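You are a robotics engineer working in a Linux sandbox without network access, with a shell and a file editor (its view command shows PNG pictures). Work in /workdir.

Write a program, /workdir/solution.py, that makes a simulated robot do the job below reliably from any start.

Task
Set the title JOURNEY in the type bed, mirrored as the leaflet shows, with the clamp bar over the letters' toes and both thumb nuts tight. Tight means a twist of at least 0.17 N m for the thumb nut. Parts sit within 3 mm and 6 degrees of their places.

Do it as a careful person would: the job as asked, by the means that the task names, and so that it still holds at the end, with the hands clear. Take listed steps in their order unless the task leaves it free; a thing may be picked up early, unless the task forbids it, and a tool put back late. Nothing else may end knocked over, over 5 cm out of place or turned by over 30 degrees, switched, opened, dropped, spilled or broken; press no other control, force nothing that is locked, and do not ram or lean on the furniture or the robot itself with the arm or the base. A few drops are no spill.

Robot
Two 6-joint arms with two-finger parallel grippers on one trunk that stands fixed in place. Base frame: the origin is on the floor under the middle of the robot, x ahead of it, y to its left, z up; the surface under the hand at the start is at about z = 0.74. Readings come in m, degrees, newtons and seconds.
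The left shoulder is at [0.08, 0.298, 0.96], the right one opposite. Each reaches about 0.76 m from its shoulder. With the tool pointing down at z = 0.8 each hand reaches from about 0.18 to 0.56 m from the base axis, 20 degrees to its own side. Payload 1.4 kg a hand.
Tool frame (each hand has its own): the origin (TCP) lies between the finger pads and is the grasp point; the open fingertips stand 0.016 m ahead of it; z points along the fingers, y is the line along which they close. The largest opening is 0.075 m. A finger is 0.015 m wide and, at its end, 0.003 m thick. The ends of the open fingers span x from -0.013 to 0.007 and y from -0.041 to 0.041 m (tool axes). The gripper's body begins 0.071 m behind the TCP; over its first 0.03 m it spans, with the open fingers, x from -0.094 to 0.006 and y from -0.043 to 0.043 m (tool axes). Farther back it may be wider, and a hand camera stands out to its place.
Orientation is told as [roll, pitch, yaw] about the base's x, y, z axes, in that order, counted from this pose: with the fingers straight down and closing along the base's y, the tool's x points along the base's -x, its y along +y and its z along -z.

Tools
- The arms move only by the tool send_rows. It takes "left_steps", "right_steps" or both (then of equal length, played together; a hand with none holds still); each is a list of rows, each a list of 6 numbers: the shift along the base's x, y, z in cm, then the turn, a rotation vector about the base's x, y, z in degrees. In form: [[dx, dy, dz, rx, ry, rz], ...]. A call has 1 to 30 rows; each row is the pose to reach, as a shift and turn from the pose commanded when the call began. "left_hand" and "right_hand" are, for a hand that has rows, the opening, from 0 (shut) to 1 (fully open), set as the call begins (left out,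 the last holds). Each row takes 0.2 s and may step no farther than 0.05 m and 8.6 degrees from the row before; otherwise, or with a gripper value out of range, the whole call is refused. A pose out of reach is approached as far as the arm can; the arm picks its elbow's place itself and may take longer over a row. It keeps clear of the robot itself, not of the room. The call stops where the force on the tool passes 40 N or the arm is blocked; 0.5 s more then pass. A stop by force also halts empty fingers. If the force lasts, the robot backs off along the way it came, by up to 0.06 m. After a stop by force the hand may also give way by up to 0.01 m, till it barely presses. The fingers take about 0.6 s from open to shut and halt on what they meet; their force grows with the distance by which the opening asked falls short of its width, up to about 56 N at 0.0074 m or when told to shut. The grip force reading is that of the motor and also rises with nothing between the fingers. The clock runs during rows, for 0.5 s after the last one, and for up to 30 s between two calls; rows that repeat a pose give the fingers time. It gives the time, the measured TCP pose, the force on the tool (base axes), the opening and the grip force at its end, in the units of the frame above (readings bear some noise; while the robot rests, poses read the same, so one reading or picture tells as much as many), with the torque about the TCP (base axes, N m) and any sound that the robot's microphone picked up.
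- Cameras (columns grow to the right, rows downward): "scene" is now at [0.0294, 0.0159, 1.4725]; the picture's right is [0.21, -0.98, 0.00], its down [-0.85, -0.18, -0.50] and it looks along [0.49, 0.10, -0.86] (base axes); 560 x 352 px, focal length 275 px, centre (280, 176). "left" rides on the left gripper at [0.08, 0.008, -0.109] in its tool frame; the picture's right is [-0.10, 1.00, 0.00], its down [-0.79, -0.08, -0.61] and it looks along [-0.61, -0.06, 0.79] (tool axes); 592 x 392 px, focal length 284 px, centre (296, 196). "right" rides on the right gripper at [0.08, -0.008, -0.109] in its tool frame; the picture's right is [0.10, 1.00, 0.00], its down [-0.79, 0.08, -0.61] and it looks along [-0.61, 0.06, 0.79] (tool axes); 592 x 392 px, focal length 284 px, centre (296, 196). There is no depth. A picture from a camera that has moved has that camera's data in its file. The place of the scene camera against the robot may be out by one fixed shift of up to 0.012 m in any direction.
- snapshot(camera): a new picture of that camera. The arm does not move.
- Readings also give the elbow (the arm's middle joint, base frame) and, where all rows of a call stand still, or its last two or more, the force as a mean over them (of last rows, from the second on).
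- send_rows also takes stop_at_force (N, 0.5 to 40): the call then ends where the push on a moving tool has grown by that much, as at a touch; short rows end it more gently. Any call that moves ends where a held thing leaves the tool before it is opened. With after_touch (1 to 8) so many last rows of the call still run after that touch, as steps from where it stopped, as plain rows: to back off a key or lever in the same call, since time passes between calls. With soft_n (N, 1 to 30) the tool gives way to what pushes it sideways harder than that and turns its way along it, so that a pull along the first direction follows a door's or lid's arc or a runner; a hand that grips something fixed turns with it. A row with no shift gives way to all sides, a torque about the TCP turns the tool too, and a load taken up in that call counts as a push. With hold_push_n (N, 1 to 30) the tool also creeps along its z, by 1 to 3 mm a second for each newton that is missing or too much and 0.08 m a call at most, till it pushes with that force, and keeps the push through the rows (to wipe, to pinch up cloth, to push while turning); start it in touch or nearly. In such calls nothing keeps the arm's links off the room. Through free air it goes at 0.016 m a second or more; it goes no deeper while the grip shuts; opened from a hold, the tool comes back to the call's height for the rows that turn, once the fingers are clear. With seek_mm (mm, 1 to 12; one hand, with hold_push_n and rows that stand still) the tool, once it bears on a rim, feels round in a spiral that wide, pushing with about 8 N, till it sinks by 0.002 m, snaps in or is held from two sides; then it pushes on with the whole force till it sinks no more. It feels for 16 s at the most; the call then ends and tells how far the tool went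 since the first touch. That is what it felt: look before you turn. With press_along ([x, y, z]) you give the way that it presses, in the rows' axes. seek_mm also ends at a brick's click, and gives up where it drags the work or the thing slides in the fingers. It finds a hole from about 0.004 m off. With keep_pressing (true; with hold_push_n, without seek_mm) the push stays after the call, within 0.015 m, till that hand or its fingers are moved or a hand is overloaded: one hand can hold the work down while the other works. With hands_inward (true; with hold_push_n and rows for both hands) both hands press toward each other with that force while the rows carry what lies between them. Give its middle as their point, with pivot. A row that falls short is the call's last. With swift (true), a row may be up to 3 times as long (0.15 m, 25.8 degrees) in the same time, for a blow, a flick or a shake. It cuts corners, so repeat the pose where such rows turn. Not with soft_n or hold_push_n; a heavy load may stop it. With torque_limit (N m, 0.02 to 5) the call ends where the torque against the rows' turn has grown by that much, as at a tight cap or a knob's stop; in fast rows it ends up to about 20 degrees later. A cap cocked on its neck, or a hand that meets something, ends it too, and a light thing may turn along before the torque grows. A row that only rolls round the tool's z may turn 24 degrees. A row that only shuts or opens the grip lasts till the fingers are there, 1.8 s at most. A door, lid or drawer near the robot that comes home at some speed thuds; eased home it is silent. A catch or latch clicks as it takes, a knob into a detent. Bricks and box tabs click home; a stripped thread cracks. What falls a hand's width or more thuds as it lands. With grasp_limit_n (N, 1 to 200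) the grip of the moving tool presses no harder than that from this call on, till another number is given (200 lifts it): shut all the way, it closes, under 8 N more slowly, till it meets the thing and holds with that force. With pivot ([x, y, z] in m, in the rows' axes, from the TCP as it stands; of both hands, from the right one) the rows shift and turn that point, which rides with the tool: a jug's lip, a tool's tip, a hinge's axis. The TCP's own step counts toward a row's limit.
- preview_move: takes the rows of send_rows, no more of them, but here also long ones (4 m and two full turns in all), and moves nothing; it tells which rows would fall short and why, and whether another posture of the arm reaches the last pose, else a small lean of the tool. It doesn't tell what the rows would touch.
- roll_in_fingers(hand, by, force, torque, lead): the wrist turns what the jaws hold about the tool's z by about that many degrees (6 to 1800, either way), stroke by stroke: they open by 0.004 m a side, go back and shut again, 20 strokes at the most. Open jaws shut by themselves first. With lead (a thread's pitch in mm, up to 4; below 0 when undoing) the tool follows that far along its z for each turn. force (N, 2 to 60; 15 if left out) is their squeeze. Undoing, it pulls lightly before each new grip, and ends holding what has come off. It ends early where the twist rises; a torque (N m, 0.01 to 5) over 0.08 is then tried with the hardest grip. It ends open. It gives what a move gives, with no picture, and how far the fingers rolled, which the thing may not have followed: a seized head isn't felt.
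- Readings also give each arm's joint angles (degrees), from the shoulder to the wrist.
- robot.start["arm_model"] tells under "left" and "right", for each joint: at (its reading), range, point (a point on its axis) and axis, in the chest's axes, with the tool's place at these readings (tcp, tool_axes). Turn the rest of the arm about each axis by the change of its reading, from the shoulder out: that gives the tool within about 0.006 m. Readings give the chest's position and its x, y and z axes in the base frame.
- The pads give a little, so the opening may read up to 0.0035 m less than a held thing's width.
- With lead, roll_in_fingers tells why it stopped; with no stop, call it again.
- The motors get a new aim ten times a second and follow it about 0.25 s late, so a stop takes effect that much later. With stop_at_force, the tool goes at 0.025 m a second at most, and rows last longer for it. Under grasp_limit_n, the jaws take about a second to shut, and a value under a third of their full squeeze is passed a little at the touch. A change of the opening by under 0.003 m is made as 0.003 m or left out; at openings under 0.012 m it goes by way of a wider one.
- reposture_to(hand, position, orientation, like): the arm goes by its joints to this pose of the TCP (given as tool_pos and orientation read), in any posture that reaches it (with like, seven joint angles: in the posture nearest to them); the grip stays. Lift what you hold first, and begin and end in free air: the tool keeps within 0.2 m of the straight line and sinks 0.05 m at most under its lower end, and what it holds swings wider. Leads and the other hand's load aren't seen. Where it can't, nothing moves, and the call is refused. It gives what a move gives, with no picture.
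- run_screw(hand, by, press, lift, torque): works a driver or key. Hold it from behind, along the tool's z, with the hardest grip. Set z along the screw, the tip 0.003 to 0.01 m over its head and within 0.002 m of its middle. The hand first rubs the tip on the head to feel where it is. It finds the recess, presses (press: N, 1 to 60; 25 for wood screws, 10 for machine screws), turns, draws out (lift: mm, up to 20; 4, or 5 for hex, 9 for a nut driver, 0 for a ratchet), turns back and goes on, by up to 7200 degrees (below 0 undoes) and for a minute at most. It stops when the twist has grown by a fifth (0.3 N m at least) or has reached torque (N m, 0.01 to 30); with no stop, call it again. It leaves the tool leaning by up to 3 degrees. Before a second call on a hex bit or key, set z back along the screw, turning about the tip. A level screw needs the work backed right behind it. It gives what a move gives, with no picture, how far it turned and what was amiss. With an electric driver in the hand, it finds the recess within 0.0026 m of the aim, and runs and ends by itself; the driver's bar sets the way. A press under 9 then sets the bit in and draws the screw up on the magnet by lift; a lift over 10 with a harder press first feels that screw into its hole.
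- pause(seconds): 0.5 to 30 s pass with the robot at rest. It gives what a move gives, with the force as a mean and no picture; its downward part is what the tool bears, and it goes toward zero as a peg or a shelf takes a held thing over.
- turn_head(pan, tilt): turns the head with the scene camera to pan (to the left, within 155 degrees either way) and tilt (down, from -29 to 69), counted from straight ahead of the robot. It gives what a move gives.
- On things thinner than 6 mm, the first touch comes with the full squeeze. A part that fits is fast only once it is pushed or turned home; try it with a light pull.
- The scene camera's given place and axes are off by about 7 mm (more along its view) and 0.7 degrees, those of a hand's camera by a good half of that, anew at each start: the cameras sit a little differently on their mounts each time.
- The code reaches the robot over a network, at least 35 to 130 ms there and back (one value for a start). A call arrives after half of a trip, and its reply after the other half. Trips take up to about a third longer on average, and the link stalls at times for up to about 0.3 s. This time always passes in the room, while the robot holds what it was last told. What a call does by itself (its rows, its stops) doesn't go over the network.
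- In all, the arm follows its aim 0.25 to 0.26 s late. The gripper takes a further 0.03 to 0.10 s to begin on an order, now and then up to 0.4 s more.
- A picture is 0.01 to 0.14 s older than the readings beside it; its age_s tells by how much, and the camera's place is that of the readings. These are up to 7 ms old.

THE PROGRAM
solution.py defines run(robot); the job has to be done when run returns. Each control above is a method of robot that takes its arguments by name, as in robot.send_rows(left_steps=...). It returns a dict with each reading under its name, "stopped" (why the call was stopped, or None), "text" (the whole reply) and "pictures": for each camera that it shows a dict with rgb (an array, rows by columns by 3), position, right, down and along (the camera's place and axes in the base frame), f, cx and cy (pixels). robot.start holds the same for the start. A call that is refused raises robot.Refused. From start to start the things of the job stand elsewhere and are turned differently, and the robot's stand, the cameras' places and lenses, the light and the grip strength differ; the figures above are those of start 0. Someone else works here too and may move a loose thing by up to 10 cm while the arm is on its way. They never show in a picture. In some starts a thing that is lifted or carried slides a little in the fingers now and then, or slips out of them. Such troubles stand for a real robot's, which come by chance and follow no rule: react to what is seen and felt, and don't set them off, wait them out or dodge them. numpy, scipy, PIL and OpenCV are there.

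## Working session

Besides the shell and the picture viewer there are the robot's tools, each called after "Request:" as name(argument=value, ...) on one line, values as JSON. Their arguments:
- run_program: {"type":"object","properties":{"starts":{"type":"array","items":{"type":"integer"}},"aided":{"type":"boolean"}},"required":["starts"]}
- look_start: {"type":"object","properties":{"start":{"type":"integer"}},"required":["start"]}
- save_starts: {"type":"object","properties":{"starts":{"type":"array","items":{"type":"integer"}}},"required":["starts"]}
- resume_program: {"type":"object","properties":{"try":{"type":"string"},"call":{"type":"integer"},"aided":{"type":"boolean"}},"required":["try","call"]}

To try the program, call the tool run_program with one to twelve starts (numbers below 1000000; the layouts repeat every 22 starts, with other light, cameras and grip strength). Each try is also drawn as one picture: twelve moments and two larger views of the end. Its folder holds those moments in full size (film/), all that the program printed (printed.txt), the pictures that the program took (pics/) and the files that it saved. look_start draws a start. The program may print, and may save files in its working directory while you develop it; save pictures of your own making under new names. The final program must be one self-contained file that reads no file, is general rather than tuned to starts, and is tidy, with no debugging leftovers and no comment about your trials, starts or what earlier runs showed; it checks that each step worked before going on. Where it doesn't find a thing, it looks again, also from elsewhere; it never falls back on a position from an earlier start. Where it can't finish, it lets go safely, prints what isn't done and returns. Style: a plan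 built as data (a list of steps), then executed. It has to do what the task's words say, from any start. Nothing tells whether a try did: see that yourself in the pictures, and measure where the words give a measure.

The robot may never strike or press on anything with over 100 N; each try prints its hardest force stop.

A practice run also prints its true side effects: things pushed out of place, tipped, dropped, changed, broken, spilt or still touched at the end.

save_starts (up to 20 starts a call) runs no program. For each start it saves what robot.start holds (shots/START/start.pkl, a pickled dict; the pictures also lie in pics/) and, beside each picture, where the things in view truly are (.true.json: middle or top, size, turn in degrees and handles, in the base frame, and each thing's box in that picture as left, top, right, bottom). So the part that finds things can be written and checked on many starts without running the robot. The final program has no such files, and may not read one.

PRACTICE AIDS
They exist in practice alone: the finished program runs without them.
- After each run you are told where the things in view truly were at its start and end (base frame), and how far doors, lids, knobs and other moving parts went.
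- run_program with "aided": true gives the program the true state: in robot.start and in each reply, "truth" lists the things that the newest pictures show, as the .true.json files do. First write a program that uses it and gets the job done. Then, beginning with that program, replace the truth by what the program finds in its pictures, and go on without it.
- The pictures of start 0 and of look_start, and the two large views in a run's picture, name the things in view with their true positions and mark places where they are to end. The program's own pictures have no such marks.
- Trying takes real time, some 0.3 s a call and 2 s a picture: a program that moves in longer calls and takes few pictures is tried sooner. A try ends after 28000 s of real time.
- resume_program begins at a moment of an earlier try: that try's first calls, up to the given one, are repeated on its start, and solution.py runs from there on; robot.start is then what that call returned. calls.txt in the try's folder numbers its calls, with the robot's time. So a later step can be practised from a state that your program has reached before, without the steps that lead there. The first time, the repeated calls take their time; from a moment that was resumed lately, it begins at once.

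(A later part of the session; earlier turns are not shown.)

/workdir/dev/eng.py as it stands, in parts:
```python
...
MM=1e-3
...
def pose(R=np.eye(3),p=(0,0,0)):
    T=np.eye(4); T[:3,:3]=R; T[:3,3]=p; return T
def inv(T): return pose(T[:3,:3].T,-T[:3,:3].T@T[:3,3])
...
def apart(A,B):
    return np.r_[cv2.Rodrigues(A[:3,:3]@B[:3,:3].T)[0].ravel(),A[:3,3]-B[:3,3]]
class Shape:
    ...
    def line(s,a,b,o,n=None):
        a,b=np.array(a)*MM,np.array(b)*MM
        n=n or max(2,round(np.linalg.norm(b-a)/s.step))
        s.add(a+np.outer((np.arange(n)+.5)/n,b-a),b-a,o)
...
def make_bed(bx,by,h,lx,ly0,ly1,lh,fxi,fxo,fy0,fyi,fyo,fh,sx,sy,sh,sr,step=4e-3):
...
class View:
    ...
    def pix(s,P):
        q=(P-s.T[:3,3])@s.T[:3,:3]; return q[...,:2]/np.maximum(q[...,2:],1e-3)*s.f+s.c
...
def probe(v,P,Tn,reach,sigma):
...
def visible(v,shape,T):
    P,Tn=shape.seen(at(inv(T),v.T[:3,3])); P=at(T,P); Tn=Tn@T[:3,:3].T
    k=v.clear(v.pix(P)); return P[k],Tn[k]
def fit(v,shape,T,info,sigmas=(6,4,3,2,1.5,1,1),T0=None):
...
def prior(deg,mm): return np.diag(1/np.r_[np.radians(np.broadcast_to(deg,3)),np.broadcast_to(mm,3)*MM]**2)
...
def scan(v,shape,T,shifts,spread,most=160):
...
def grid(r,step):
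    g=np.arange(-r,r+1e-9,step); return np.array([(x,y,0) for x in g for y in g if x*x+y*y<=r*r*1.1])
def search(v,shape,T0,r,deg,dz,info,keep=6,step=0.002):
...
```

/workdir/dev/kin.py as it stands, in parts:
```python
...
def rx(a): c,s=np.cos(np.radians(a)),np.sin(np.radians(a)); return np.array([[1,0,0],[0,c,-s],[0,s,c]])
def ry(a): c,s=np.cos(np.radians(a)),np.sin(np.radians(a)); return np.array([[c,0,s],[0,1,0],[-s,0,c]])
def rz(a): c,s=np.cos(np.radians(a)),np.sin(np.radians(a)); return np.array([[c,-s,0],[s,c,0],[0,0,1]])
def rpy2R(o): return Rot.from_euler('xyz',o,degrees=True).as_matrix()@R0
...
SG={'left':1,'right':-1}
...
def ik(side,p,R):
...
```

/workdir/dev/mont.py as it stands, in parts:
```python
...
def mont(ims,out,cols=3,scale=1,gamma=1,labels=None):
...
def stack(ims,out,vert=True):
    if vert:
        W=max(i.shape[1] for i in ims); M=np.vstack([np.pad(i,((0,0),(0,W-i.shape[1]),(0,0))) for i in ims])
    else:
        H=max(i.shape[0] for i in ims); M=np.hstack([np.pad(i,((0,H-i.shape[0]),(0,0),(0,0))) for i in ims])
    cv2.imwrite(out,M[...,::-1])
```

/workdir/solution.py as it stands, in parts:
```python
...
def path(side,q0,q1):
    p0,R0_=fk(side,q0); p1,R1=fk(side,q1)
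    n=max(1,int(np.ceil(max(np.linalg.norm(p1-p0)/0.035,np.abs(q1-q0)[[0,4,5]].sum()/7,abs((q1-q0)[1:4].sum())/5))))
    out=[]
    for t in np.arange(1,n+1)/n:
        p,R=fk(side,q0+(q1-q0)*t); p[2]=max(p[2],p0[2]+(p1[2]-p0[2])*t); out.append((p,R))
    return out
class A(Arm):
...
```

```bash
cd /workdir; cat > dev/hand.py <<'E'
from eng import *
MOUNT=pickle.load(open('/tmp/M.pkl','rb'))
def toolT(r,side): return pose(rpy2R(r[side+'_orientation']),r[side+'_tool_pos'])
def fingers(gap):
    s=Shape(2e-3)
    for k in (-1,1):
        g=gap/2-0.44
        s.line((6,k*(g+2.75),16),(7.27,k*(g+6.79),-12.18),(0,k,0),12); s.line((7.27,k*(g+6.79),-12.18),(7.59,k*(g+18.12),-40),(0,k,0),12)
        s.line((6,k*(g+0.6),16),(6,k*(g+2.15),16),(0,0,1),2)
        s.line((6,k*g,16),(-7.13,k*(g+.15),15.95),(0,0,1),8); s.line((-7.13,k*(g+.15),15.95),(-36.47,k*(g+1.11),-20),(-1,0,0),16)
    return s
G3=np.array([(x,y,z) for x in np.arange(-10,11,1.) for y in np.arange(-8,9,1.) for z in np.arange(-10,11,1.)])*MM
def mount(pic,side):
    v=View(pic,MOUNT[side]); sh=fingers(75)
    T,q=fit(v,sh,pose(p=G3[scan(v,sh,np.eye(4),G3,3).argmax()]),prior(0.25,5),(3,2,2,1.5,1,1),np.eye(4))
    return inv(T)@MOUNT[side],q
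def hull(v,pts,m,pad=2):
    cv2.fillConvexPoly(m,cv2.convexHull(np.round(v.pix(np.array(pts,float)*MM)).astype(np.int32)),1)
def mask(pic,M,gap):
    v=View(pic,M); m=np.zeros(v.free.shape,np.uint8); g=gap/2-.44
    for k in (-1,1):
        hull(v,[(6,k*g,16),(6,k*(g+2.8),16),(-7.1,k*g,16),(-7.1,k*(g+2.8),16),(7.3,k*(g+6.8),-12),(7.3,k*g,-12),(-30,k*g,-12)],m)
        hull(v,[(7.3,k*(g+6.8),-12),(7.3,k*g,-12),(-30,k*g,-12),(7.6,k*(g+25),-57),(7.6,k*g,-57),(-67,k*g,-57),(-67,k*(g+6),-57)],m)
    hull(v,[(x,y,z) for x in (-90,7) for y in (-62,62) for z in (-58,-72)],m)
    return cv2.dilate(m,np.ones((5,5)))
BED=dict(bx=117,by=42,h=10,lx=115.3,ly0=-28.8,ly1=-5.6,lh=14.7,fxi=73,fxo=79.7,fy0=3.1,fyi=28.4,fyo=35.9,fh=20,sx=101.3,sy=-14.3,sh=34,sr=3)
E
cat > /tmp/k.py <<'E'
import sys; sys.path.insert(0,'dev')
from hand import *; from mont import *
ims=[]
for st in (4,5,15):
    log,fr=pickle.load(open(f'runs/008_start{st}/log.pkl','rb'))
    for side in ('left','right'):
        ls=[l for l in log if l[1]==side]
        Ms=[mount(l[2],side) for l in ls[::4]]
        E=np.array([apart(M,MOUNT[side]) for M,q in Ms])*np.r_[[57.3]*3,[1e3]*3]
        print(st,side,np.round([q for M,q in Ms],2),np.median(E,0),E.std(0))
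        M=max(Ms,key=lambda a:a[1])[0]; im=ls[3][2]['rgb'].copy(); m=mask(ls[3][2],M,75)
        im[(m>0)&(cv2.erode(m,np.ones((3,3)))==0)]=(0,255,0); ims.append(im[::-1,::-1])
mont(ims,'/tmp/a.png',cols=3,gamma=.7)
mont([pickle.load(open(f'runs/008_start{st}/log.pkl','rb'))[0][0][2]['rgb'] for st in (4,5,15)],'/tmp/b.png',cols=3)
stack([cv2.imread('/tmp/a.png')[...,::-1],cv2.imread('/tmp/b.png')[...,::-1]],'/tmp/a.png')
E
python3 /tmp/k.py
```

```text
4 left [0.86 0.85 0.95 0.93 0.92 0.92 0.93] [-0.0025  0.0877 -0.0223  3.0725 -3.2405  0.5093] [0.0602 0.0373 0.0577 0.0674 0.1253 0.0966]
4 right [0.96 0.96 0.94 0.93 0.93 0.95 0.95] [ 0.0447  0.1084 -0.1043  1.9167  6.0974  3.3075] [0.0154 0.0407 0.0243 0.0451 0.0499 0.1   ]
5 left [0.93 0.88 0.97 0.96 0.97 0.94 0.92] [-0.1107 -0.1145 -0.0872  4.3313  3.4923  0.0028] [0.0293 0.0404 0.0246 0.0459 0.0872 0.1058]
5 right [0.9  0.84 0.97 0.94 0.93 0.96 0.94] [ 0.1029 -0.0111 -0.036  -1.2687 -0.9696  6.3081] [0.033  0.0191 0.0268 0.0648 0.0602 0.0568]
15 left [0.96 0.97 0.89 0.93 0.8  0.95 0.98] [ 0.1061 -0.271  -0.0508 -1.6126 -4.6164 -1.6909] [0.0191 0.0259 0.0267 0.037  0.0632 0.1002]
15 right [0.97 0.96 0.95 0.9  0.97 0.97 0.97] [ 0.239  -0.0857 -0.1234 -0.0188  1.9166  0.1542] [0.0037 0.022  0.0254 0.0336 0.0561 0.0459]
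```

View /tmp/a.png

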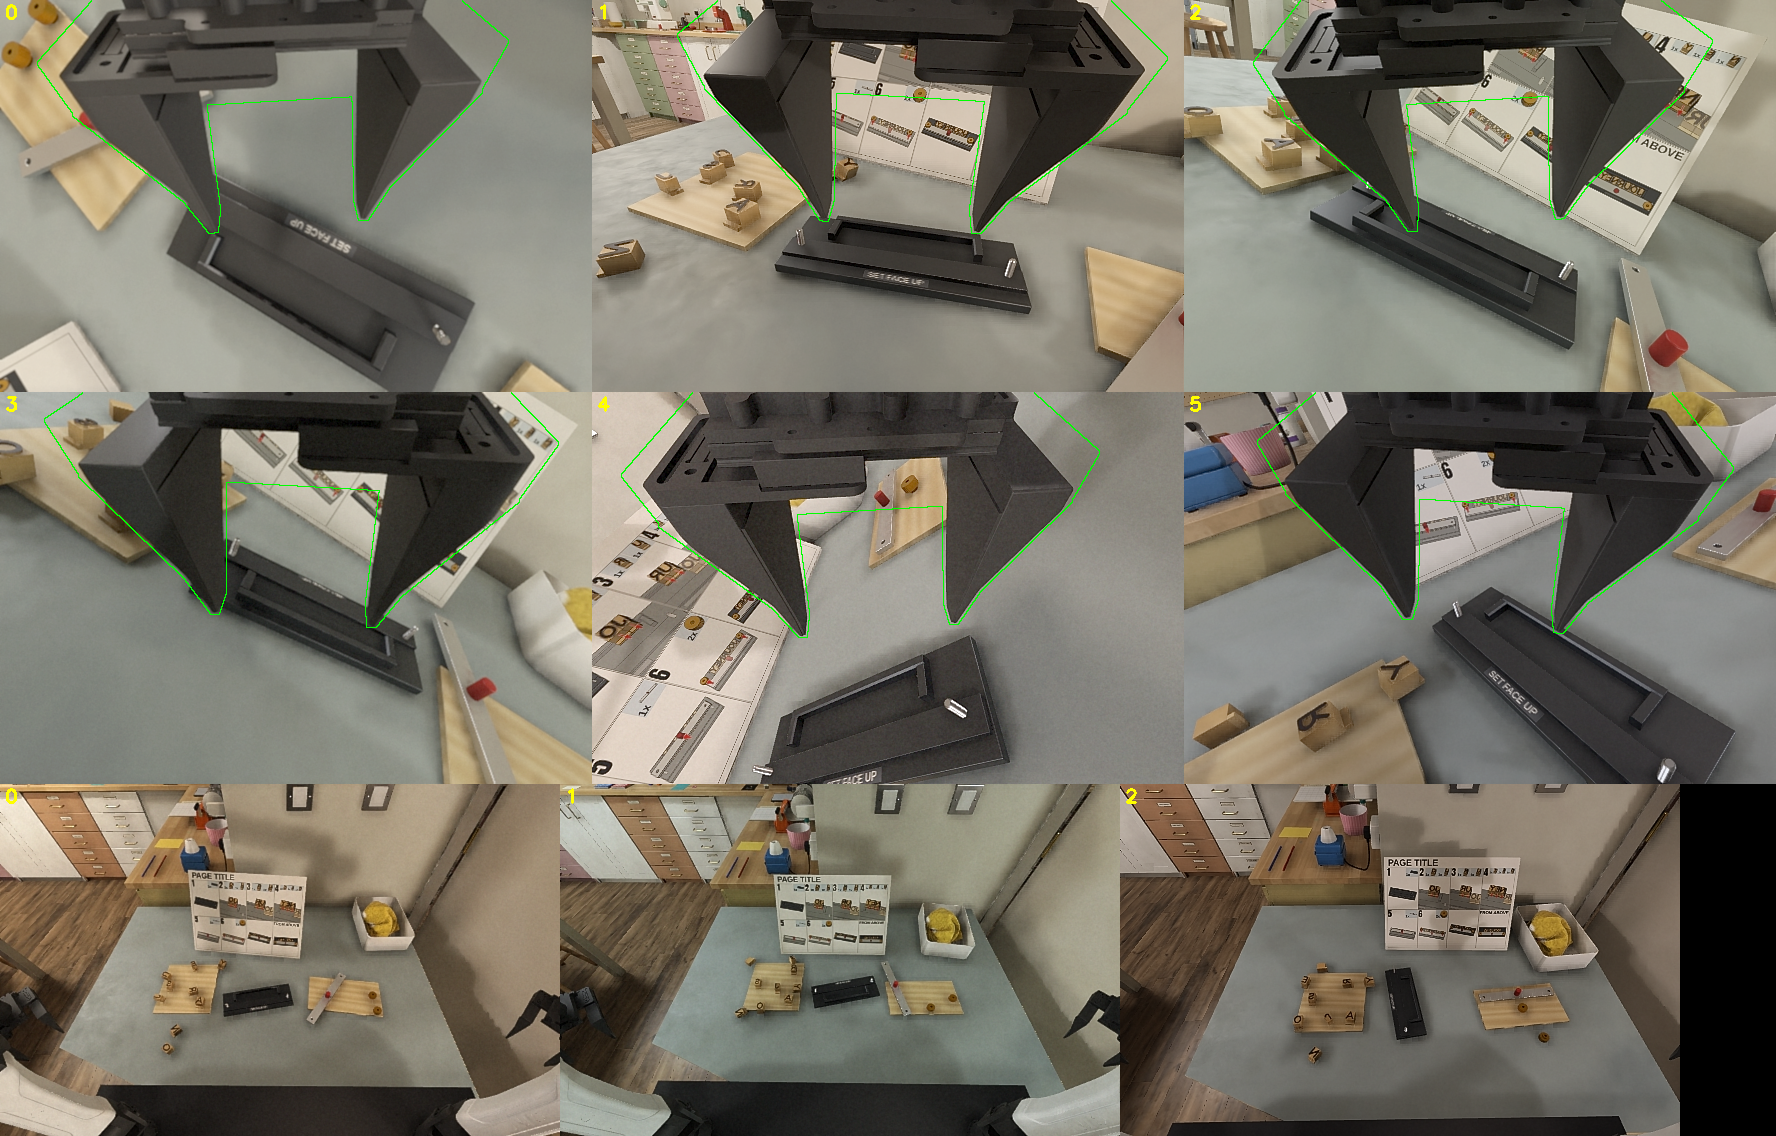

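```bash
cd /workdir; cat > /tmp/k2.py <<'E'
import sys; sys.path.insert(0,'dev')
from hand import *; from mont import *
bed=make_bed(**BED); out={}
for st in map(int,sys.argv[1:]):
    log,fr=pickle.load(open(f'runs/008_start{st}/log.pkl','rb'))
    tr=log[0][4]; tr=tr['things'] if isinstance(tr,dict) else tr
    b=[t for t in tr if t['name']=='type bed'][0]; T0=pose(rz(b['yaw']),b['centre'][:2]+[.74])
    for side in ('left','right'):
        ls=[l for l in log if l[1]==side]
        M=max([mount(l[2],side) for l in ls[::7]],key=lambda a:a[1])[0]; m=mask(ls[0][2],M,75); res=[]; last=np.zeros(3)
        for l in ls:
            Tt=toolT(l[3],side); v=View(l[2],Tt@M); v.free&=1-m; best=(None,0)
            for rv in [last,np.zeros(3)]+[np.radians(rz(a)@[4,0,0]) for a in range(0,360,60)]:
                Tq=pose(p=Tt[:3,3]+[0,0,.15])@pose(cv2.Rodrigues(rv)[0])@pose(p=-Tt[:3,3]-[0,0,.15])@T0
                r=search(v,bed,Tq,0.024,(-3,0,3),(-0.012,-0.006,0,0.006,0.012),prior(5,15),keep=4)
                if r[1]>best[1]: best=r
                if best[1]>.62 and rv is not last: break
            T,sc=best; last=apart(T,T0)[:3]
            P,Tn=visible(v,bed,T); u,n,off,w=probe(v,P,Tn,3,1); q=(P-v.T[:3,3])@v.T[:3,:3]
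            G=(np.c_[n,-(n*q[:,:2]).sum(1)/q[:,2]]*v.f/q[:,2:])@v.T[:3,:3].T; J=np.c_[np.cross(P-T[:3,3],G),G]
            res.append(dict(Tt=Tt,T=T,sc=sc,H=J.T@(J*w[:,None])/.5**2,mv=l[4],T0=T0,M=M))
        print(st,side,np.round([r['sc'] for r in res],2)); out[st,side]=res
pickle.dump(out,open(f'/tmp/kin{sys.argv[1]}.pkl','wb'))
E
(python3 /tmp/k2.py 4 5 & python3 /tmp/k2.py 15; wait)
cat > /tmp/k3.py <<'E'
import sys; sys.path.insert(0,'dev')
from hand import *
D={**pickle.load(open('/tmp/kin4.pkl','rb')),**pickle.load(open('/tmp/kin15.pkl','rb'))}
def chain(side,q):
    s=SG[side]; A=[];O=[]
    p=np.array([0.06,0.3*s,0.96]); A.append(np.array([0,0,-s*1.]));O.append(p)
    R=rz(-s*q[0]); p=p+R@[0.02,0,0]; A.append(R[:,1]);O.append(p)
    R=R@ry(q[1]); p=p+R@[0,0,0.264]; A.append(R[:,1]);O.append(p)
    R=R@ry(q[2]-90); p=p+R@[0.245,0,0.06]; A.append(R[:,1]);O.append(p)
    R=R@ry(q[3]-90); p=p+R@[0,0,-0.074]; A.append(s*R[:,0]);O.append(p)
    R=R@rx(s*(q[4]-90)); A.append(s*R[:,2]);O.append(p)
    return np.array(A),np.array(O)
def design(side,r,kind):
    q=ik(side,r['Tt'][:3,3],r['Tt'][:3,:3]); A,O=chain(side,q); c=r['T'][:3,3]
    J=np.r_[A.T,np.cross(A,c-O).T]
    coms=[(O[1]+O[2])/2,(O[2]+O[3])/2,O[4],at(r['Tt'],[.01,0,-.1])]; ms=[1.2,1.,.4,.8]
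    tau=np.array([sum(m*A[j]@np.cross(cm-O[j],[0,0,-9.8]) for k,(m,cm) in enumerate(zip(ms,coms)) if k+1>=min(j,4)) for j in range(6)])
    sg=np.sign(r['mv'][1]-r['mv'][0]); cols=[J]
    if 'g' in kind: cols.append((J*tau)[:,1:5])
    if 'b' in kind: cols.append(J*sg)
    if 's' in kind: cols.append((J*np.sign(tau))[:,4:])
    if 't' in kind: Rt=r['Tt'][:3,:3]; cols.append(np.r_[Rt[:,:2],np.cross(Rt[:,:2].T,c-r['Tt'][:3,3]).T]); cols.append(np.r_[np.zeros((3,3)),Rt]*.1)
    if 'k' in kind: cols.append(J*np.radians(q-[40,40,90,50,90,0]))
    return np.hstack(cols)
for kind in ('','g','gb','gbs','gbt','gbk','gbtk'):
  print('==',kind)
  for (st,side),res in D.items():
    res=[r for r in res if r['sc']>.55]; X=[];Y=[];Wt=[]
    for r in res:
        X.append(np.c_[-design(side,r,kind),np.eye(6)[:,[2,3,4]]]); Y.append(apart(r['T'],r['T0']))
        Wt.append(np.linalg.inv(np.linalg.inv(r['H'])*2+np.linalg.inv(prior(.1,.5))))
    w=np.ones(len(X))
    for it in range(6):
        H=sum(k*x.T@W@x for x,W,k in zip(X,Wt,w))+np.diag(np.r_[[1/.05**2]*(X[0].shape[1]-3),1/.008**2,1/.0005**2,1/.0005**2]); th=np.linalg.solve(H,sum(k*x.T@W@y for x,W,y,k in zip(X,Wt,Y,w)))
        E=np.array([y-x@th for x,y in zip(X,Y)]); c2=np.array([e@W@e for e,W in zip(E,Wt)]); w=1/(1+c2/np.median(c2)/3)
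    print(st,side,len(res),'res',np.round(1.48*np.median(abs(E),0)*np.r_[[57.3]*3,[1e3]*3],2),'th',np.round(np.degrees(th[:-3]),2))
E
python3 /tmp/k3.py
```

```text
15 left [0.81 0.8  0.81 0.79 0.78 0.78 0.83 0.8  0.83 0.77 0.78 0.79 0.85 0.83 0.85 0.8  0.8  0.81 0.82 0.8  0.82 0.81 0.82 0.8  0.77 0.77 0.84 0.81]
15 right [0.78 0.84 0.82 0.76 0.77 0.76 0.83 0.8  0.8  0.79 0.76 0.8  0.77 0.77 0.76 0.73 0.73 0.73 0.8  0.77 0.68 0.77 0.77 0.76 0.76 0.77 0.78 0.74]
4 left [0.72 0.71 0.74 0.69 0.67 0.68 0.7  0.7  0.68 0.68 0.72 0.69 0.74 0.75 0.75 0.77 0.77 0.77 0.69 0.72 0.79 0.77 0.77 0.78 0.79 0.7  0.73 0.7 ]
4 right [0.82 0.83 0.82 0.85 0.85 0.85 0.8  0.78 0.81 0.82 0.8  0.66 0.79 0.79 0.78 0.77 0.7  0.84 0.75 0.73 0.72 0.77 0.77 0.77 0.84 0.85 0.85 0.85]
5 left [0.8  0.81 0.77 0.82 0.83 0.83 0.82 0.85 0.8  0.87 0.85 0.8  0.81 0.82 0.81 0.86 0.84 0.73 0.81 0.8  0.83 0.78 0.78 0.79 0.76 0.79 0.77 0.82]
5 right [0.69 0.76 0.76 0.75 0.75 0.75 0.77 0.79 0.72 0.72 0.68 0.69 0.69 0.7  0.7  0.69 0.7  0.71 0.74 0.73 0.77 0.77 0.8  0.78 0.8  0.82 0.78 0.78]
== 
4 left 28 res [0.56 0.66 0.18 1.62 1.53 0.9 ] th [-1.88  0.01  0.4   1.24 -2.91  1.08]
4 right 28 res [0.27 0.32 0.19 1.69 1.42 0.74] th [-1.01  0.03  0.8   1.08 -0.27 -0.97]
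5 left 28 res [0.35 0.32 0.22 2.04 1.5  0.78] th [ 1.56 -0.83  0.85 -2.27  1.9  -3.83]
5 right 28 res [0.52 0.41 0.31 1.72 2.04 1.03] th [ 0.33 -0.4   0.6   0.17  1.61  2.48]
15 left 28 res [1.26 0.42 0.27 1.02 1.68 1.84] th [-1.08  0.13  0.43  1.58 -0.5   0.04]
15 right 28 res [0.51 0.24 0.18 1.03 2.23 1.33] th [-0.34 -1.01  1.58 -2.23 -1.43 -1.95]
== g
4 left 28 res [0.4  0.63 0.2  1.05 1.57 1.24] th [-1.96  0.09  0.39  1.65 -3.    0.81  0.04 -0.22  1.01 -0.  ]
4 right 28 res [0.4  0.31 0.2  1.55 1.53 0.86] th [-0.97  0.82 -0.38  1.04 -0.23 -0.97 -0.06  0.22 -0.16 -0.44]
5 left 28 res [0.45 0.31 0.23 1.89 1.45 0.69] th [ 1.57 -1.83  2.25 -2.36  1.86 -3.93  0.08 -0.22 -0.07  0.44]
5 right 28 res [0.41 0.5  0.31 1.35 1.78 1.02] th [ 0.34 -0.11  0.88  0.43  1.63  2.5   0.01 -0.23  0.42 -0.13]
15 left 28 res [1.16 0.41 0.28 1.18 1.51 1.94] th [-1.08  0.49  0.76  1.71 -0.5   0.02 -0.01 -0.19  0.4  -0.05]
15 right 28 res [0.52 0.29 0.15 0.98 1.92 0.64] th [-0.35 -1.78  2.22 -2.26 -1.38 -1.98  0.09 -0.15  0.36 -0.4 ]
== gb
4 left 28 res [0.43 0.53 0.15 1.3  1.31 0.78] th [-1.95  0.18 -0.14  1.68 -2.97  0.82  0.04 -0.11  1.04 -0.06 -0.08 -0.04  0.08  0.08  0.02  0.01]
4 right 28 res [0.39 0.27 0.27 1.26 1.04 0.71] th [-0.93  0.67  0.02  1.16 -0.2  -0.88 -0.03  0.05 -0.04 -0.54 -0.11 -0.02  0.07 -0.08 -0.05 -0.02]
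5 left 28 res [0.51 0.28 0.25 1.51 1.13 0.95] th [ 1.59 -1.97  2.13 -2.34  1.87 -3.91  0.09 -0.18 -0.14  0.52 -0.04 -0.04  0.02 -0.07  0.02 -0.03]
5 right 28 res [0.47 0.43 0.34 1.4  1.65 1.02] th [ 0.37 -0.21  0.83  0.44  1.64  2.53  0.01 -0.2   0.4  -0.14 -0.06 -0.02 -0.01 -0.03 -0.13  0.  ]
15 left 28 res [1.18 0.34 0.22 0.91 1.35 2.09] th [-1.06  0.56  1.03  1.69 -0.45  0.07 -0.02 -0.26  0.5  -0.11 -0.07 -0.01 -0.05  0.01 -0.09  0.07]
15 right 28 res [0.54 0.29 0.1  0.93 1.71 0.67] th [-0.34 -1.78  2.29 -2.24 -1.37 -2.    0.09 -0.18  0.4  -0.46 -0.09 -0.   -0.02 -0.02 -0.06 -0.01]
== gbs
4 left 28 res [0.44 0.53 0.22 1.07 1.19 0.92] th [-1.94  0.13 -0.1   1.65 -2.94  0.85  0.04 -0.11  1.03  0.19 -0.07 -0.04  0.07  0.08  0.01 -0.   -0.11 -0.09]
4 right 28 res [0.4  0.27 0.28 1.18 1.11 0.69] th [-0.93  0.69 -0.    1.16 -0.2  -0.87 -0.03  0.06 -0.06 -0.68 -0.1  -0.02  0.07 -0.08 -0.05 -0.02  0.06  0.  ]
5 left 28 res [0.52 0.28 0.25 1.48 1.21 0.87] th [ 1.59 -1.93  2.11 -2.34  1.88 -3.91  0.09 -0.18 -0.15  0.79 -0.04 -0.04  0.02 -0.07  0.02 -0.03 -0.12  0.  ]
5 right 28 res [0.51 0.38 0.27 1.33 1.57 0.98] th [ 0.34 -0.28  1.03  0.44  1.61  2.44  0.02 -0.25  0.47  0.33 -0.05 -0.02 -0.01 -0.02 -0.12  0.01 -0.17  0.01]
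15 left 28 res [1.24 0.33 0.15 0.91 1.35 2.07] th [-1.06  0.6   1.01  1.67 -0.46  0.09 -0.02 -0.25  0.52 -0.   -0.07 -0.   -0.06  0.01 -0.08  0.04 -0.05 -0.12]
15 right 28 res [0.34 0.25 0.19 0.89 1.3  0.8 ] th [-0.33 -1.97  2.36 -2.3  -1.58 -1.87  0.08 -0.12  0.32  1.46 -0.1  -0.   -0.02 -0.02 -0.   -0.01 -0.58 -0.07]
== gbt
4 left 28 res [0.39 0.45 0.15 0.69 1.02 0.97] th [-2.01  0.79 -0.41  1.45 -2.94  0.96  0.01 -0.01  0.65  0.22 -0.1  -0.05  0.02  0.03 -0.01 -0.02  0.13 -0.07  1.06 -0.25 -2.07]
4 right 28 res [0.31 0.33 0.26 0.43 0.69 1.02] th [-0.94  0.84 -0.42  1.04 -0.11 -0.99 -0.02  0.11  0.3   0.28 -0.11 -0.02  0.01 -0.02  0.01 -0.05 -0.11  0.32  0.98  0.43 -1.11]
5 left 28 res [0.44 0.27 0.22 0.42 0.72 0.63] th [ 1.53 -1.1   1.25 -2.71  1.94 -3.9   0.07 -0.04  0.12  0.9  -0.06 -0.03  0.01  0.01  0.07 -0.02  0.19  0.12  1.17  0.38 -2.85]
5 right 28 res [0.45 0.31 0.25 1.   0.86 0.54] th [ 0.37  0.03  0.15  0.18  1.73  2.47  0.01 -0.02  0.47  0.78 -0.09 -0.01  0.   -0.01 -0.05  0.05 -0.12  0.18  1.31 -0.07 -1.72]
15 left 28 res [0.77 0.31 0.17 0.93 1.01 1.51] th [-1.12  0.59 -0.22  1.94 -0.45 -0.17  0.02 -0.08  0.63  0.18 -0.08 -0.04 -0.02 -0.02 -0.05  0.05 -0.05 -0.32  1.53 -0.66 -0.76]
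15 right 28 res [0.39 0.27 0.08 0.59 0.4  0.55] th [-0.31 -1.31  0.61 -2.69 -1.5  -1.95  0.04  0.32 -0.09  1.16 -0.09 -0.02  0.04  0.01  0.07 -0.02 -0.02  0.45  1.26  0.08 -1.84]
== gbk
4 left 28 res [0.44 0.62 0.25 1.06 0.96 1.03] th [-1.89 -2.2  -2.14  2.21 -2.89  1.09  0.35  0.31 -0.79 -0.4  -0.09 -0.04  0.05  0.06  0.03  0.05  0.18 -1.02  0.61 -1.16 -0.48  0.01]
4 right 28 res [0.42 0.38 0.24 0.73 0.96 0.93] th [-0.94  0.6  -2.99  1.86 -0.18 -0.88  0.    0.69 -1.25 -0.98 -0.11 -0.02  0.02 -0.06 -0.01 -0.04  0.16  0.77  0.78 -0.52 -0.55  0.01]
5 left 28 res [0.31 0.31 0.17 0.82 0.73 0.67] th [ 1.61 -2.01  1.44 -2.51  2.03 -3.85  0.06  0.1  -0.82 -0.24 -0.06 -0.03  0.01 -0.01  0.05  0.01  0.49  0.21 -0.29 -1.09 -0.84 -0.08]
5 right 28 res [0.37 0.37 0.3  1.1  1.02 0.97] th [ 0.39 -2.37  2.18  0.47  1.73  2.54  0.23 -0.45  0.45 -0.54 -0.09 -0.02 -0.01 -0.01 -0.03  0.03  0.17 -1.21 -0.22 -0.3  -0.98 -0.02]
15 left 28 res [1.18 0.4  0.18 0.99 1.01 1.95] th [-1.04 -1.97  0.31  2.27 -0.41  0.06  0.31 -0.28 -0.02 -0.13 -0.06 -0.03 -0.06  0.04 -0.07  0.02 -0.26 -1.41  0.04 -0.81 -0.24  0.12]
15 right 28 res [0.48 0.22 0.15 0.57 0.69 0.71] th [-0.32 -1.38  2.05 -2.54 -1.57 -1.87 -0.03  0.11 -0.19 -0.53 -0.08 -0.01  0.01  0.    0.07  0.01  0.25  0.17 -0.47 -0.58 -1.09  0.05]
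== gbtk
4 left 28 res [0.27 0.42 0.18 0.72 0.67 0.98] th [-2.01 -0.46 -1.76  1.89 -2.89  0.97  0.21  0.17 -0.23 -0.06 -0.09 -0.05  0.01  0.03  0.01 -0.01  0.12 -0.21  0.93 -0.25 -1.83 -0.21 -0.79  0.42 -0.5  -0.2
  0.07]
4 right 28 res [0.29 0.29 0.23 0.5  0.51 0.93] th [-0.95  0.34 -1.9   1.6  -0.12 -0.95  0.07  0.34  0.16  0.63 -0.12 -0.02  0.01 -0.01 -0.01 -0.06 -0.07  0.4   1.36  0.5  -0.78  0.19  0.49  0.96  0.45  0.34
  0.01]
5 left 28 res [0.41 0.25 0.2  0.43 0.81 0.65] th [ 1.54 -1.06  1.14 -2.63  1.97 -3.86  0.04  0.04 -0.11  0.52 -0.06 -0.03  0.01  0.01  0.06 -0.    0.19  0.04  1.    0.34 -2.12  0.24  0.28 -0.04 -0.25 -0.25
 -0.05]
5 right 28 res [0.41 0.32 0.22 1.   0.96 0.81] th [ 0.39 -1.57  1.56  0.4   1.74  2.47  0.18 -0.37  0.75  0.24 -0.09 -0.02 -0.   -0.01 -0.03  0.05 -0.1   0.03  1.01 -0.09 -1.09  0.04 -0.81  0.05  0.2  -0.51
 -0.02]
15 left 28 res [0.63 0.37 0.28 0.72 0.49 1.31] th [-1.13  0.63 -3.14  2.84 -0.45 -0.18  0.11  0.35 -0.41 -0.   -0.07 -0.06 -0.04  0.02 -0.06  0.03  0.   -0.52  1.24 -0.62 -1.55 -0.47  0.46  0.93 -0.29  0.07
  0.04]
15 right 28 res [0.43 0.27 0.1  0.45 0.42 0.71] th [-0.31 -1.19  2.44 -2.99 -1.54 -1.92 -0.01  0.    0.26  0.7  -0.09 -0.02  0.03  0.01  0.08 -0.02 -0.01  0.37  0.89  0.07 -1.58  0.16 -0.12 -0.47  0.01 -0.29
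  0.05]
```

```bash
cd /workdir; cat > /tmp/fr.py <<'E'
import sys; sys.path.insert(0,'dev')
from hand import *
import matplotlib; matplotlib.use('Agg'); import matplotlib.pyplot as plt
fig,ax=plt.subplots(6,6,figsize=(19,12)); row=0
for st in (4,5,15):
    log,fr=pickle.load(open(f'runs/008_start{st}/log.pkl','rb'))
    for side in ('left','right'):
        for k in (3,10,17):
            F=[f for f in fr if f[0]==side and f[1]==k]
            C=np.array([ik(side,f[2],f[3]) for f in F]); Q=np.array([ik(side,f[4][side+'_tool_pos'],rpy2R(f[4][side+'_orientation'])) for f in F])
            for j in range(6): ax[row,j].plot(C[1:,j]-Q[:-1,j],Q[1:,j]-Q[:-1,j],'.'); ax[row,j].set_xlim(-1.5,1.5); ax[row,j].set_ylim(-1.2,1.2); ax[row,j].grid(True)
        row+=1
plt.tight_layout(); plt.savefig('/tmp/a.png',dpi=95)
E
python3 /tmp/fr.py
```

```text
Traceback (most recent call last):
  File "/tmp/fr.py", line 3, in <module>
    import matplotlib; matplotlib.use('Agg'); import matplotlib.pyplot as plt
    ^^^^^^^^^^^^^^^^^
ModuleNotFoundError: No module named 'matplotlib'
```

View /tmp/a.png

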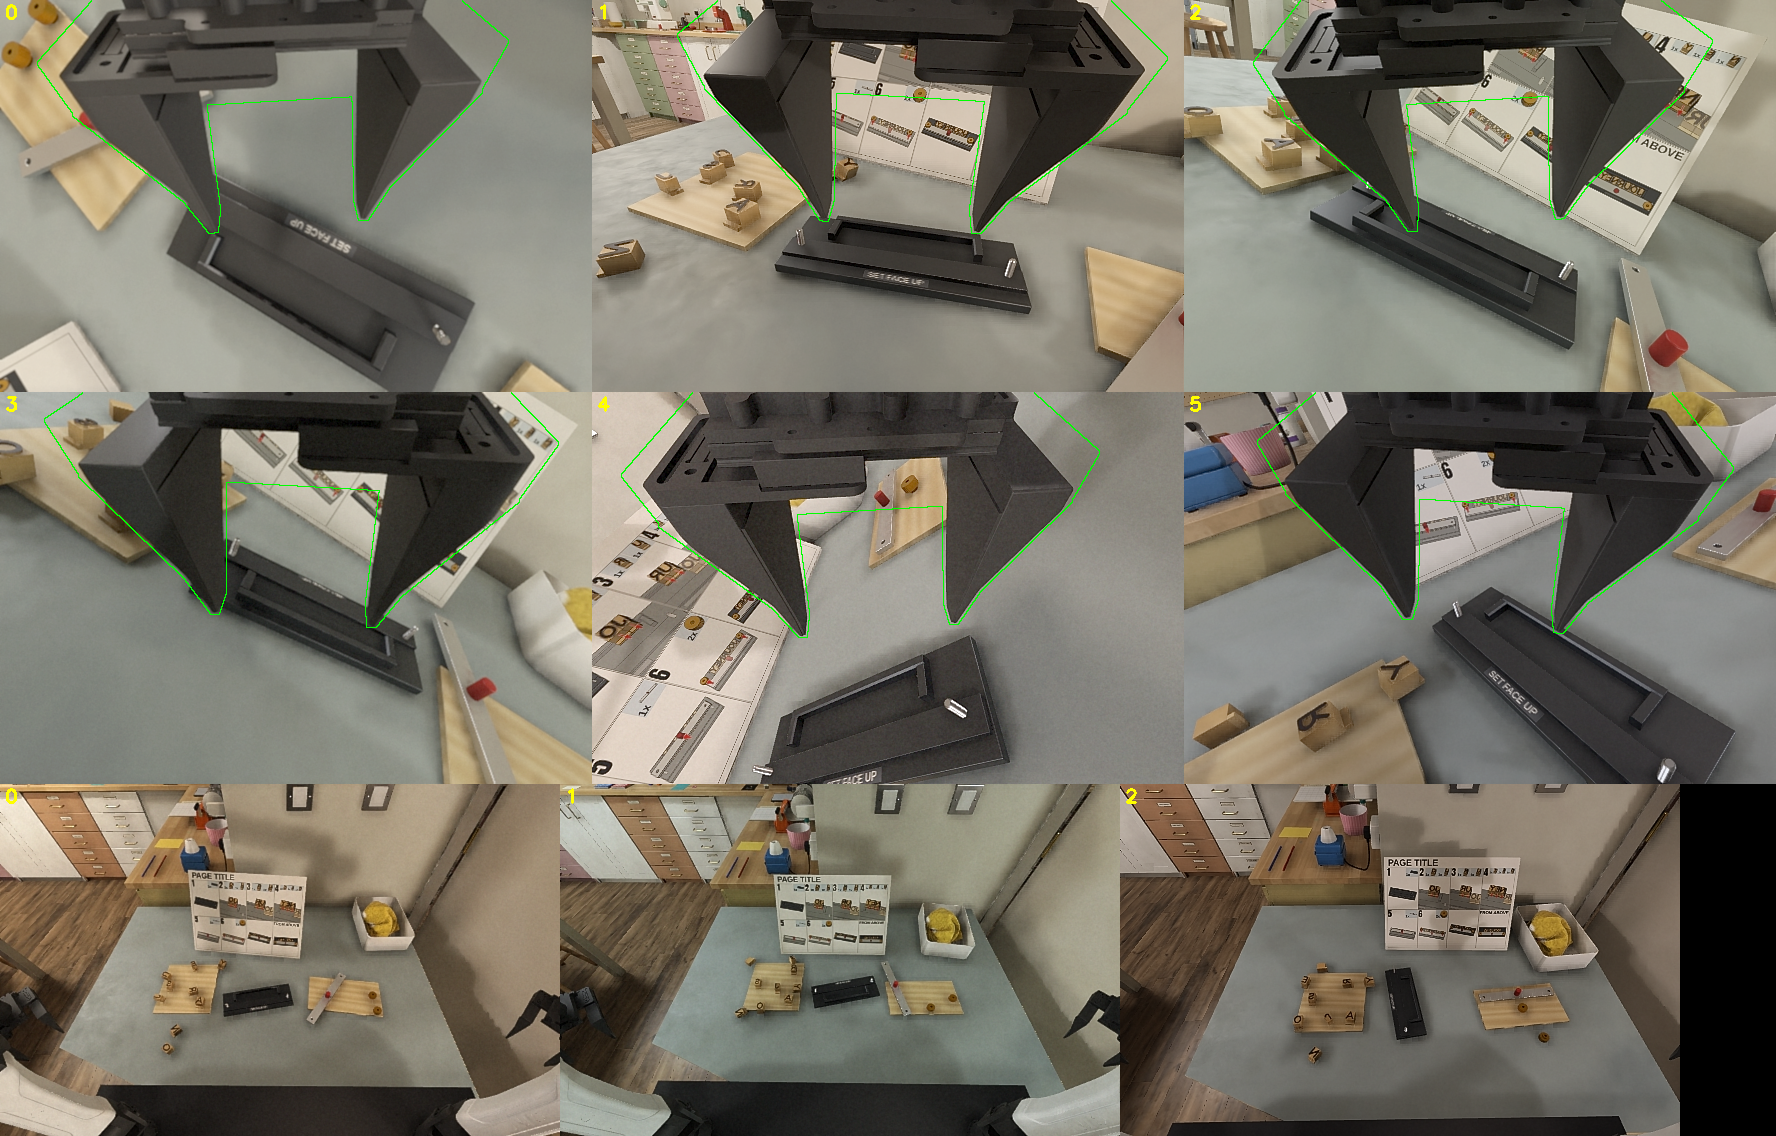

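```bash
cd /workdir; cat > /tmp/fr.py <<'E'
import sys; sys.path.insert(0,'dev')
from hand import *
from scipy.optimize import least_squares
for st in (4,5,15):
    log,fr=pickle.load(open(f'runs/008_start{st}/log.pkl','rb'))
    for side in ('left','right'):
        for k in (3,10,17):
            F=[f for f in fr if f[0]==side and f[1]==k]
            C=np.array([ik(side,f[2],f[3]) for f in F]); Q=np.array([ik(side,f[4][side+'_tool_pos'],rpy2R(f[4][side+'_orientation'])) for f in F]); o=[]
            for j in range(6):
                x,y=C[1:,j]-Q[:-1,j],Q[1:,j]-Q[:-1,j]
                f=lambda p: p[2]*np.sign(x-p[0])*np.maximum(abs(x-p[0])-p[1],0)-y
                r=least_squares(f,[0,.2,1]); o.append('%5.2f %4.2f %4.2f (%.2f)'%(*r.x,r.fun.std()))
            print(st,side[0],k,' | '.join(o))
E
python3 /tmp/fr.py
```

```text
4 l 3  0.03 0.04 0.89 (0.08) | -0.07 0.21 0.95 (0.11) | -0.12 0.14 1.00 (0.22) |  0.13 0.28 1.10 (0.19) | -0.02 0.17 1.07 (0.12) |  0.03 -0.16 0.62 (0.16)
4 l 10  0.07 0.09 0.95 (0.11) |  0.02 0.11 0.73 (0.11) | -0.01 0.19 1.13 (0.10) | -0.10 -0.03 0.93 (0.21) | -0.02 0.10 0.97 (0.15) |  0.12 -0.10 0.64 (0.14)
4 l 17 -0.04 -0.01 0.71 (0.07) | -0.19 0.13 0.85 (0.13) |  0.13 -0.15 0.59 (0.29) | -0.13 0.08 0.97 (0.26) |  0.07 0.16 0.96 (0.10) | -0.08 0.02 0.84 (0.13)
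4 r 3 -0.05 -0.10 0.56 (0.08) | -0.06 0.37 1.06 (0.14) |  0.06 0.13 0.99 (0.29) | -0.13 0.13 0.91 (0.21) | -0.03 0.03 0.90 (0.11) |  0.03 0.11 0.88 (0.13)
4 r 10  0.04 -0.00 0.72 (0.07) |  0.06 0.22 0.70 (0.16) | -0.10 0.10 1.07 (0.35) |  0.01 -0.03 0.87 (0.26) | -0.01 0.05 0.89 (0.12) |  0.13 0.05 0.81 (0.14)
4 r 17 -0.04 0.02 0.66 (0.05) |  0.04 0.20 0.91 (0.08) | -0.10 0.05 0.76 (0.25) | -0.01 0.02 0.89 (0.19) | -0.01 0.10 0.92 (0.10) |  0.06 0.05 0.96 (0.11)
5 l 3  0.11 0.01 0.72 (0.08) |  0.06 0.17 0.68 (0.10) | -0.43 0.11 1.11 (0.16) |  0.29 0.08 1.13 (0.21) |  0.14 0.13 0.96 (0.10) |  0.03 0.11 0.93 (0.14)
5 l 10 -0.06 -0.10 0.45 (0.06) | -0.03 0.17 0.54 (0.09) | -0.16 -0.30 0.64 (0.28) |  0.12 0.41 1.89 (0.30) |  0.03 0.07 0.82 (0.11) | -0.03 0.10 0.85 (0.16)
5 l 17  0.10 -0.04 0.62 (0.09) |  0.04 0.23 0.73 (0.09) | -0.21 0.16 1.07 (0.19) |  0.12 -0.03 0.87 (0.19) |  0.13 0.16 0.95 (0.11) |  0.01 -0.00 0.74 (0.14)
5 r 3  0.06 0.11 1.01 (0.07) |  0.12 0.24 0.99 (0.17) | -0.19 0.22 1.16 (0.36) |  0.18 0.05 0.94 (0.27) |  0.09 0.20 0.99 (0.11) |  0.04 0.14 1.00 (0.09)
5 r 10  0.10 -0.02 0.67 (0.12) | -0.20 0.30 1.23 (0.13) | -0.06 0.15 1.09 (0.18) |  0.13 0.10 0.91 (0.19) |  0.11 0.11 0.88 (0.14) |  0.03 0.08 0.89 (0.14)
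5 r 17  0.00 0.10 0.84 (0.08) | -0.29 0.15 0.81 (0.12) |  0.12 -0.03 0.82 (0.29) |  0.07 -0.07 0.89 (0.24) |  0.01 -0.03 0.76 (0.11) |  0.05 0.00 0.91 (0.18)
15 l 3  0.02 0.00 0.72 (0.05) | -0.02 0.29 0.87 (0.08) | -0.20 0.12 1.08 (0.21) |  0.06 -0.12 0.60 (0.21) |  0.06 0.08 0.85 (0.09) |  0.02 0.05 0.90 (0.12)
15 l 10 -0.03 0.08 0.87 (0.05) |  0.24 0.16 0.90 (0.21) | -0.77 0.33 1.26 (0.46) |  0.35 0.10 1.03 (0.32) |  0.01 0.02 0.78 (0.09) | -0.06 0.05 0.94 (0.11)
15 l 17 -0.06 0.02 0.80 (0.07) |  0.11 0.44 1.10 (0.07) | -0.42 0.36 1.24 (0.23) |  0.20 -0.01 0.83 (0.23) | -0.02 0.17 1.04 (0.13) | -0.07 -0.01 0.87 (0.07)
15 r 3  0.01 0.04 0.88 (0.03) | -0.08 0.16 0.85 (0.10) |  0.03 0.19 1.23 (0.32) | -0.04 0.07 1.00 (0.29) | -0.04 0.09 1.05 (0.08) |  0.13 0.19 0.97 (0.08)
15 r 10  0.01 0.05 0.90 (0.08) | -0.08 0.22 0.94 (0.05) | -0.04 0.03 1.00 (0.15) |  0.06 -0.02 0.86 (0.24) |  0.03 0.08 0.81 (0.12) |  0.03 0.07 0.94 (0.10)
15 r 17  0.00 0.05 0.90 (0.07) | -0.04 0.11 0.45 (0.09) | -0.22 -0.02 0.53 (0.31) |  0.21 0.13 1.00 (0.30) | -0.04 0.07 0.69 (0.08) | -0.02 0.07 1.05 (0.13)
```

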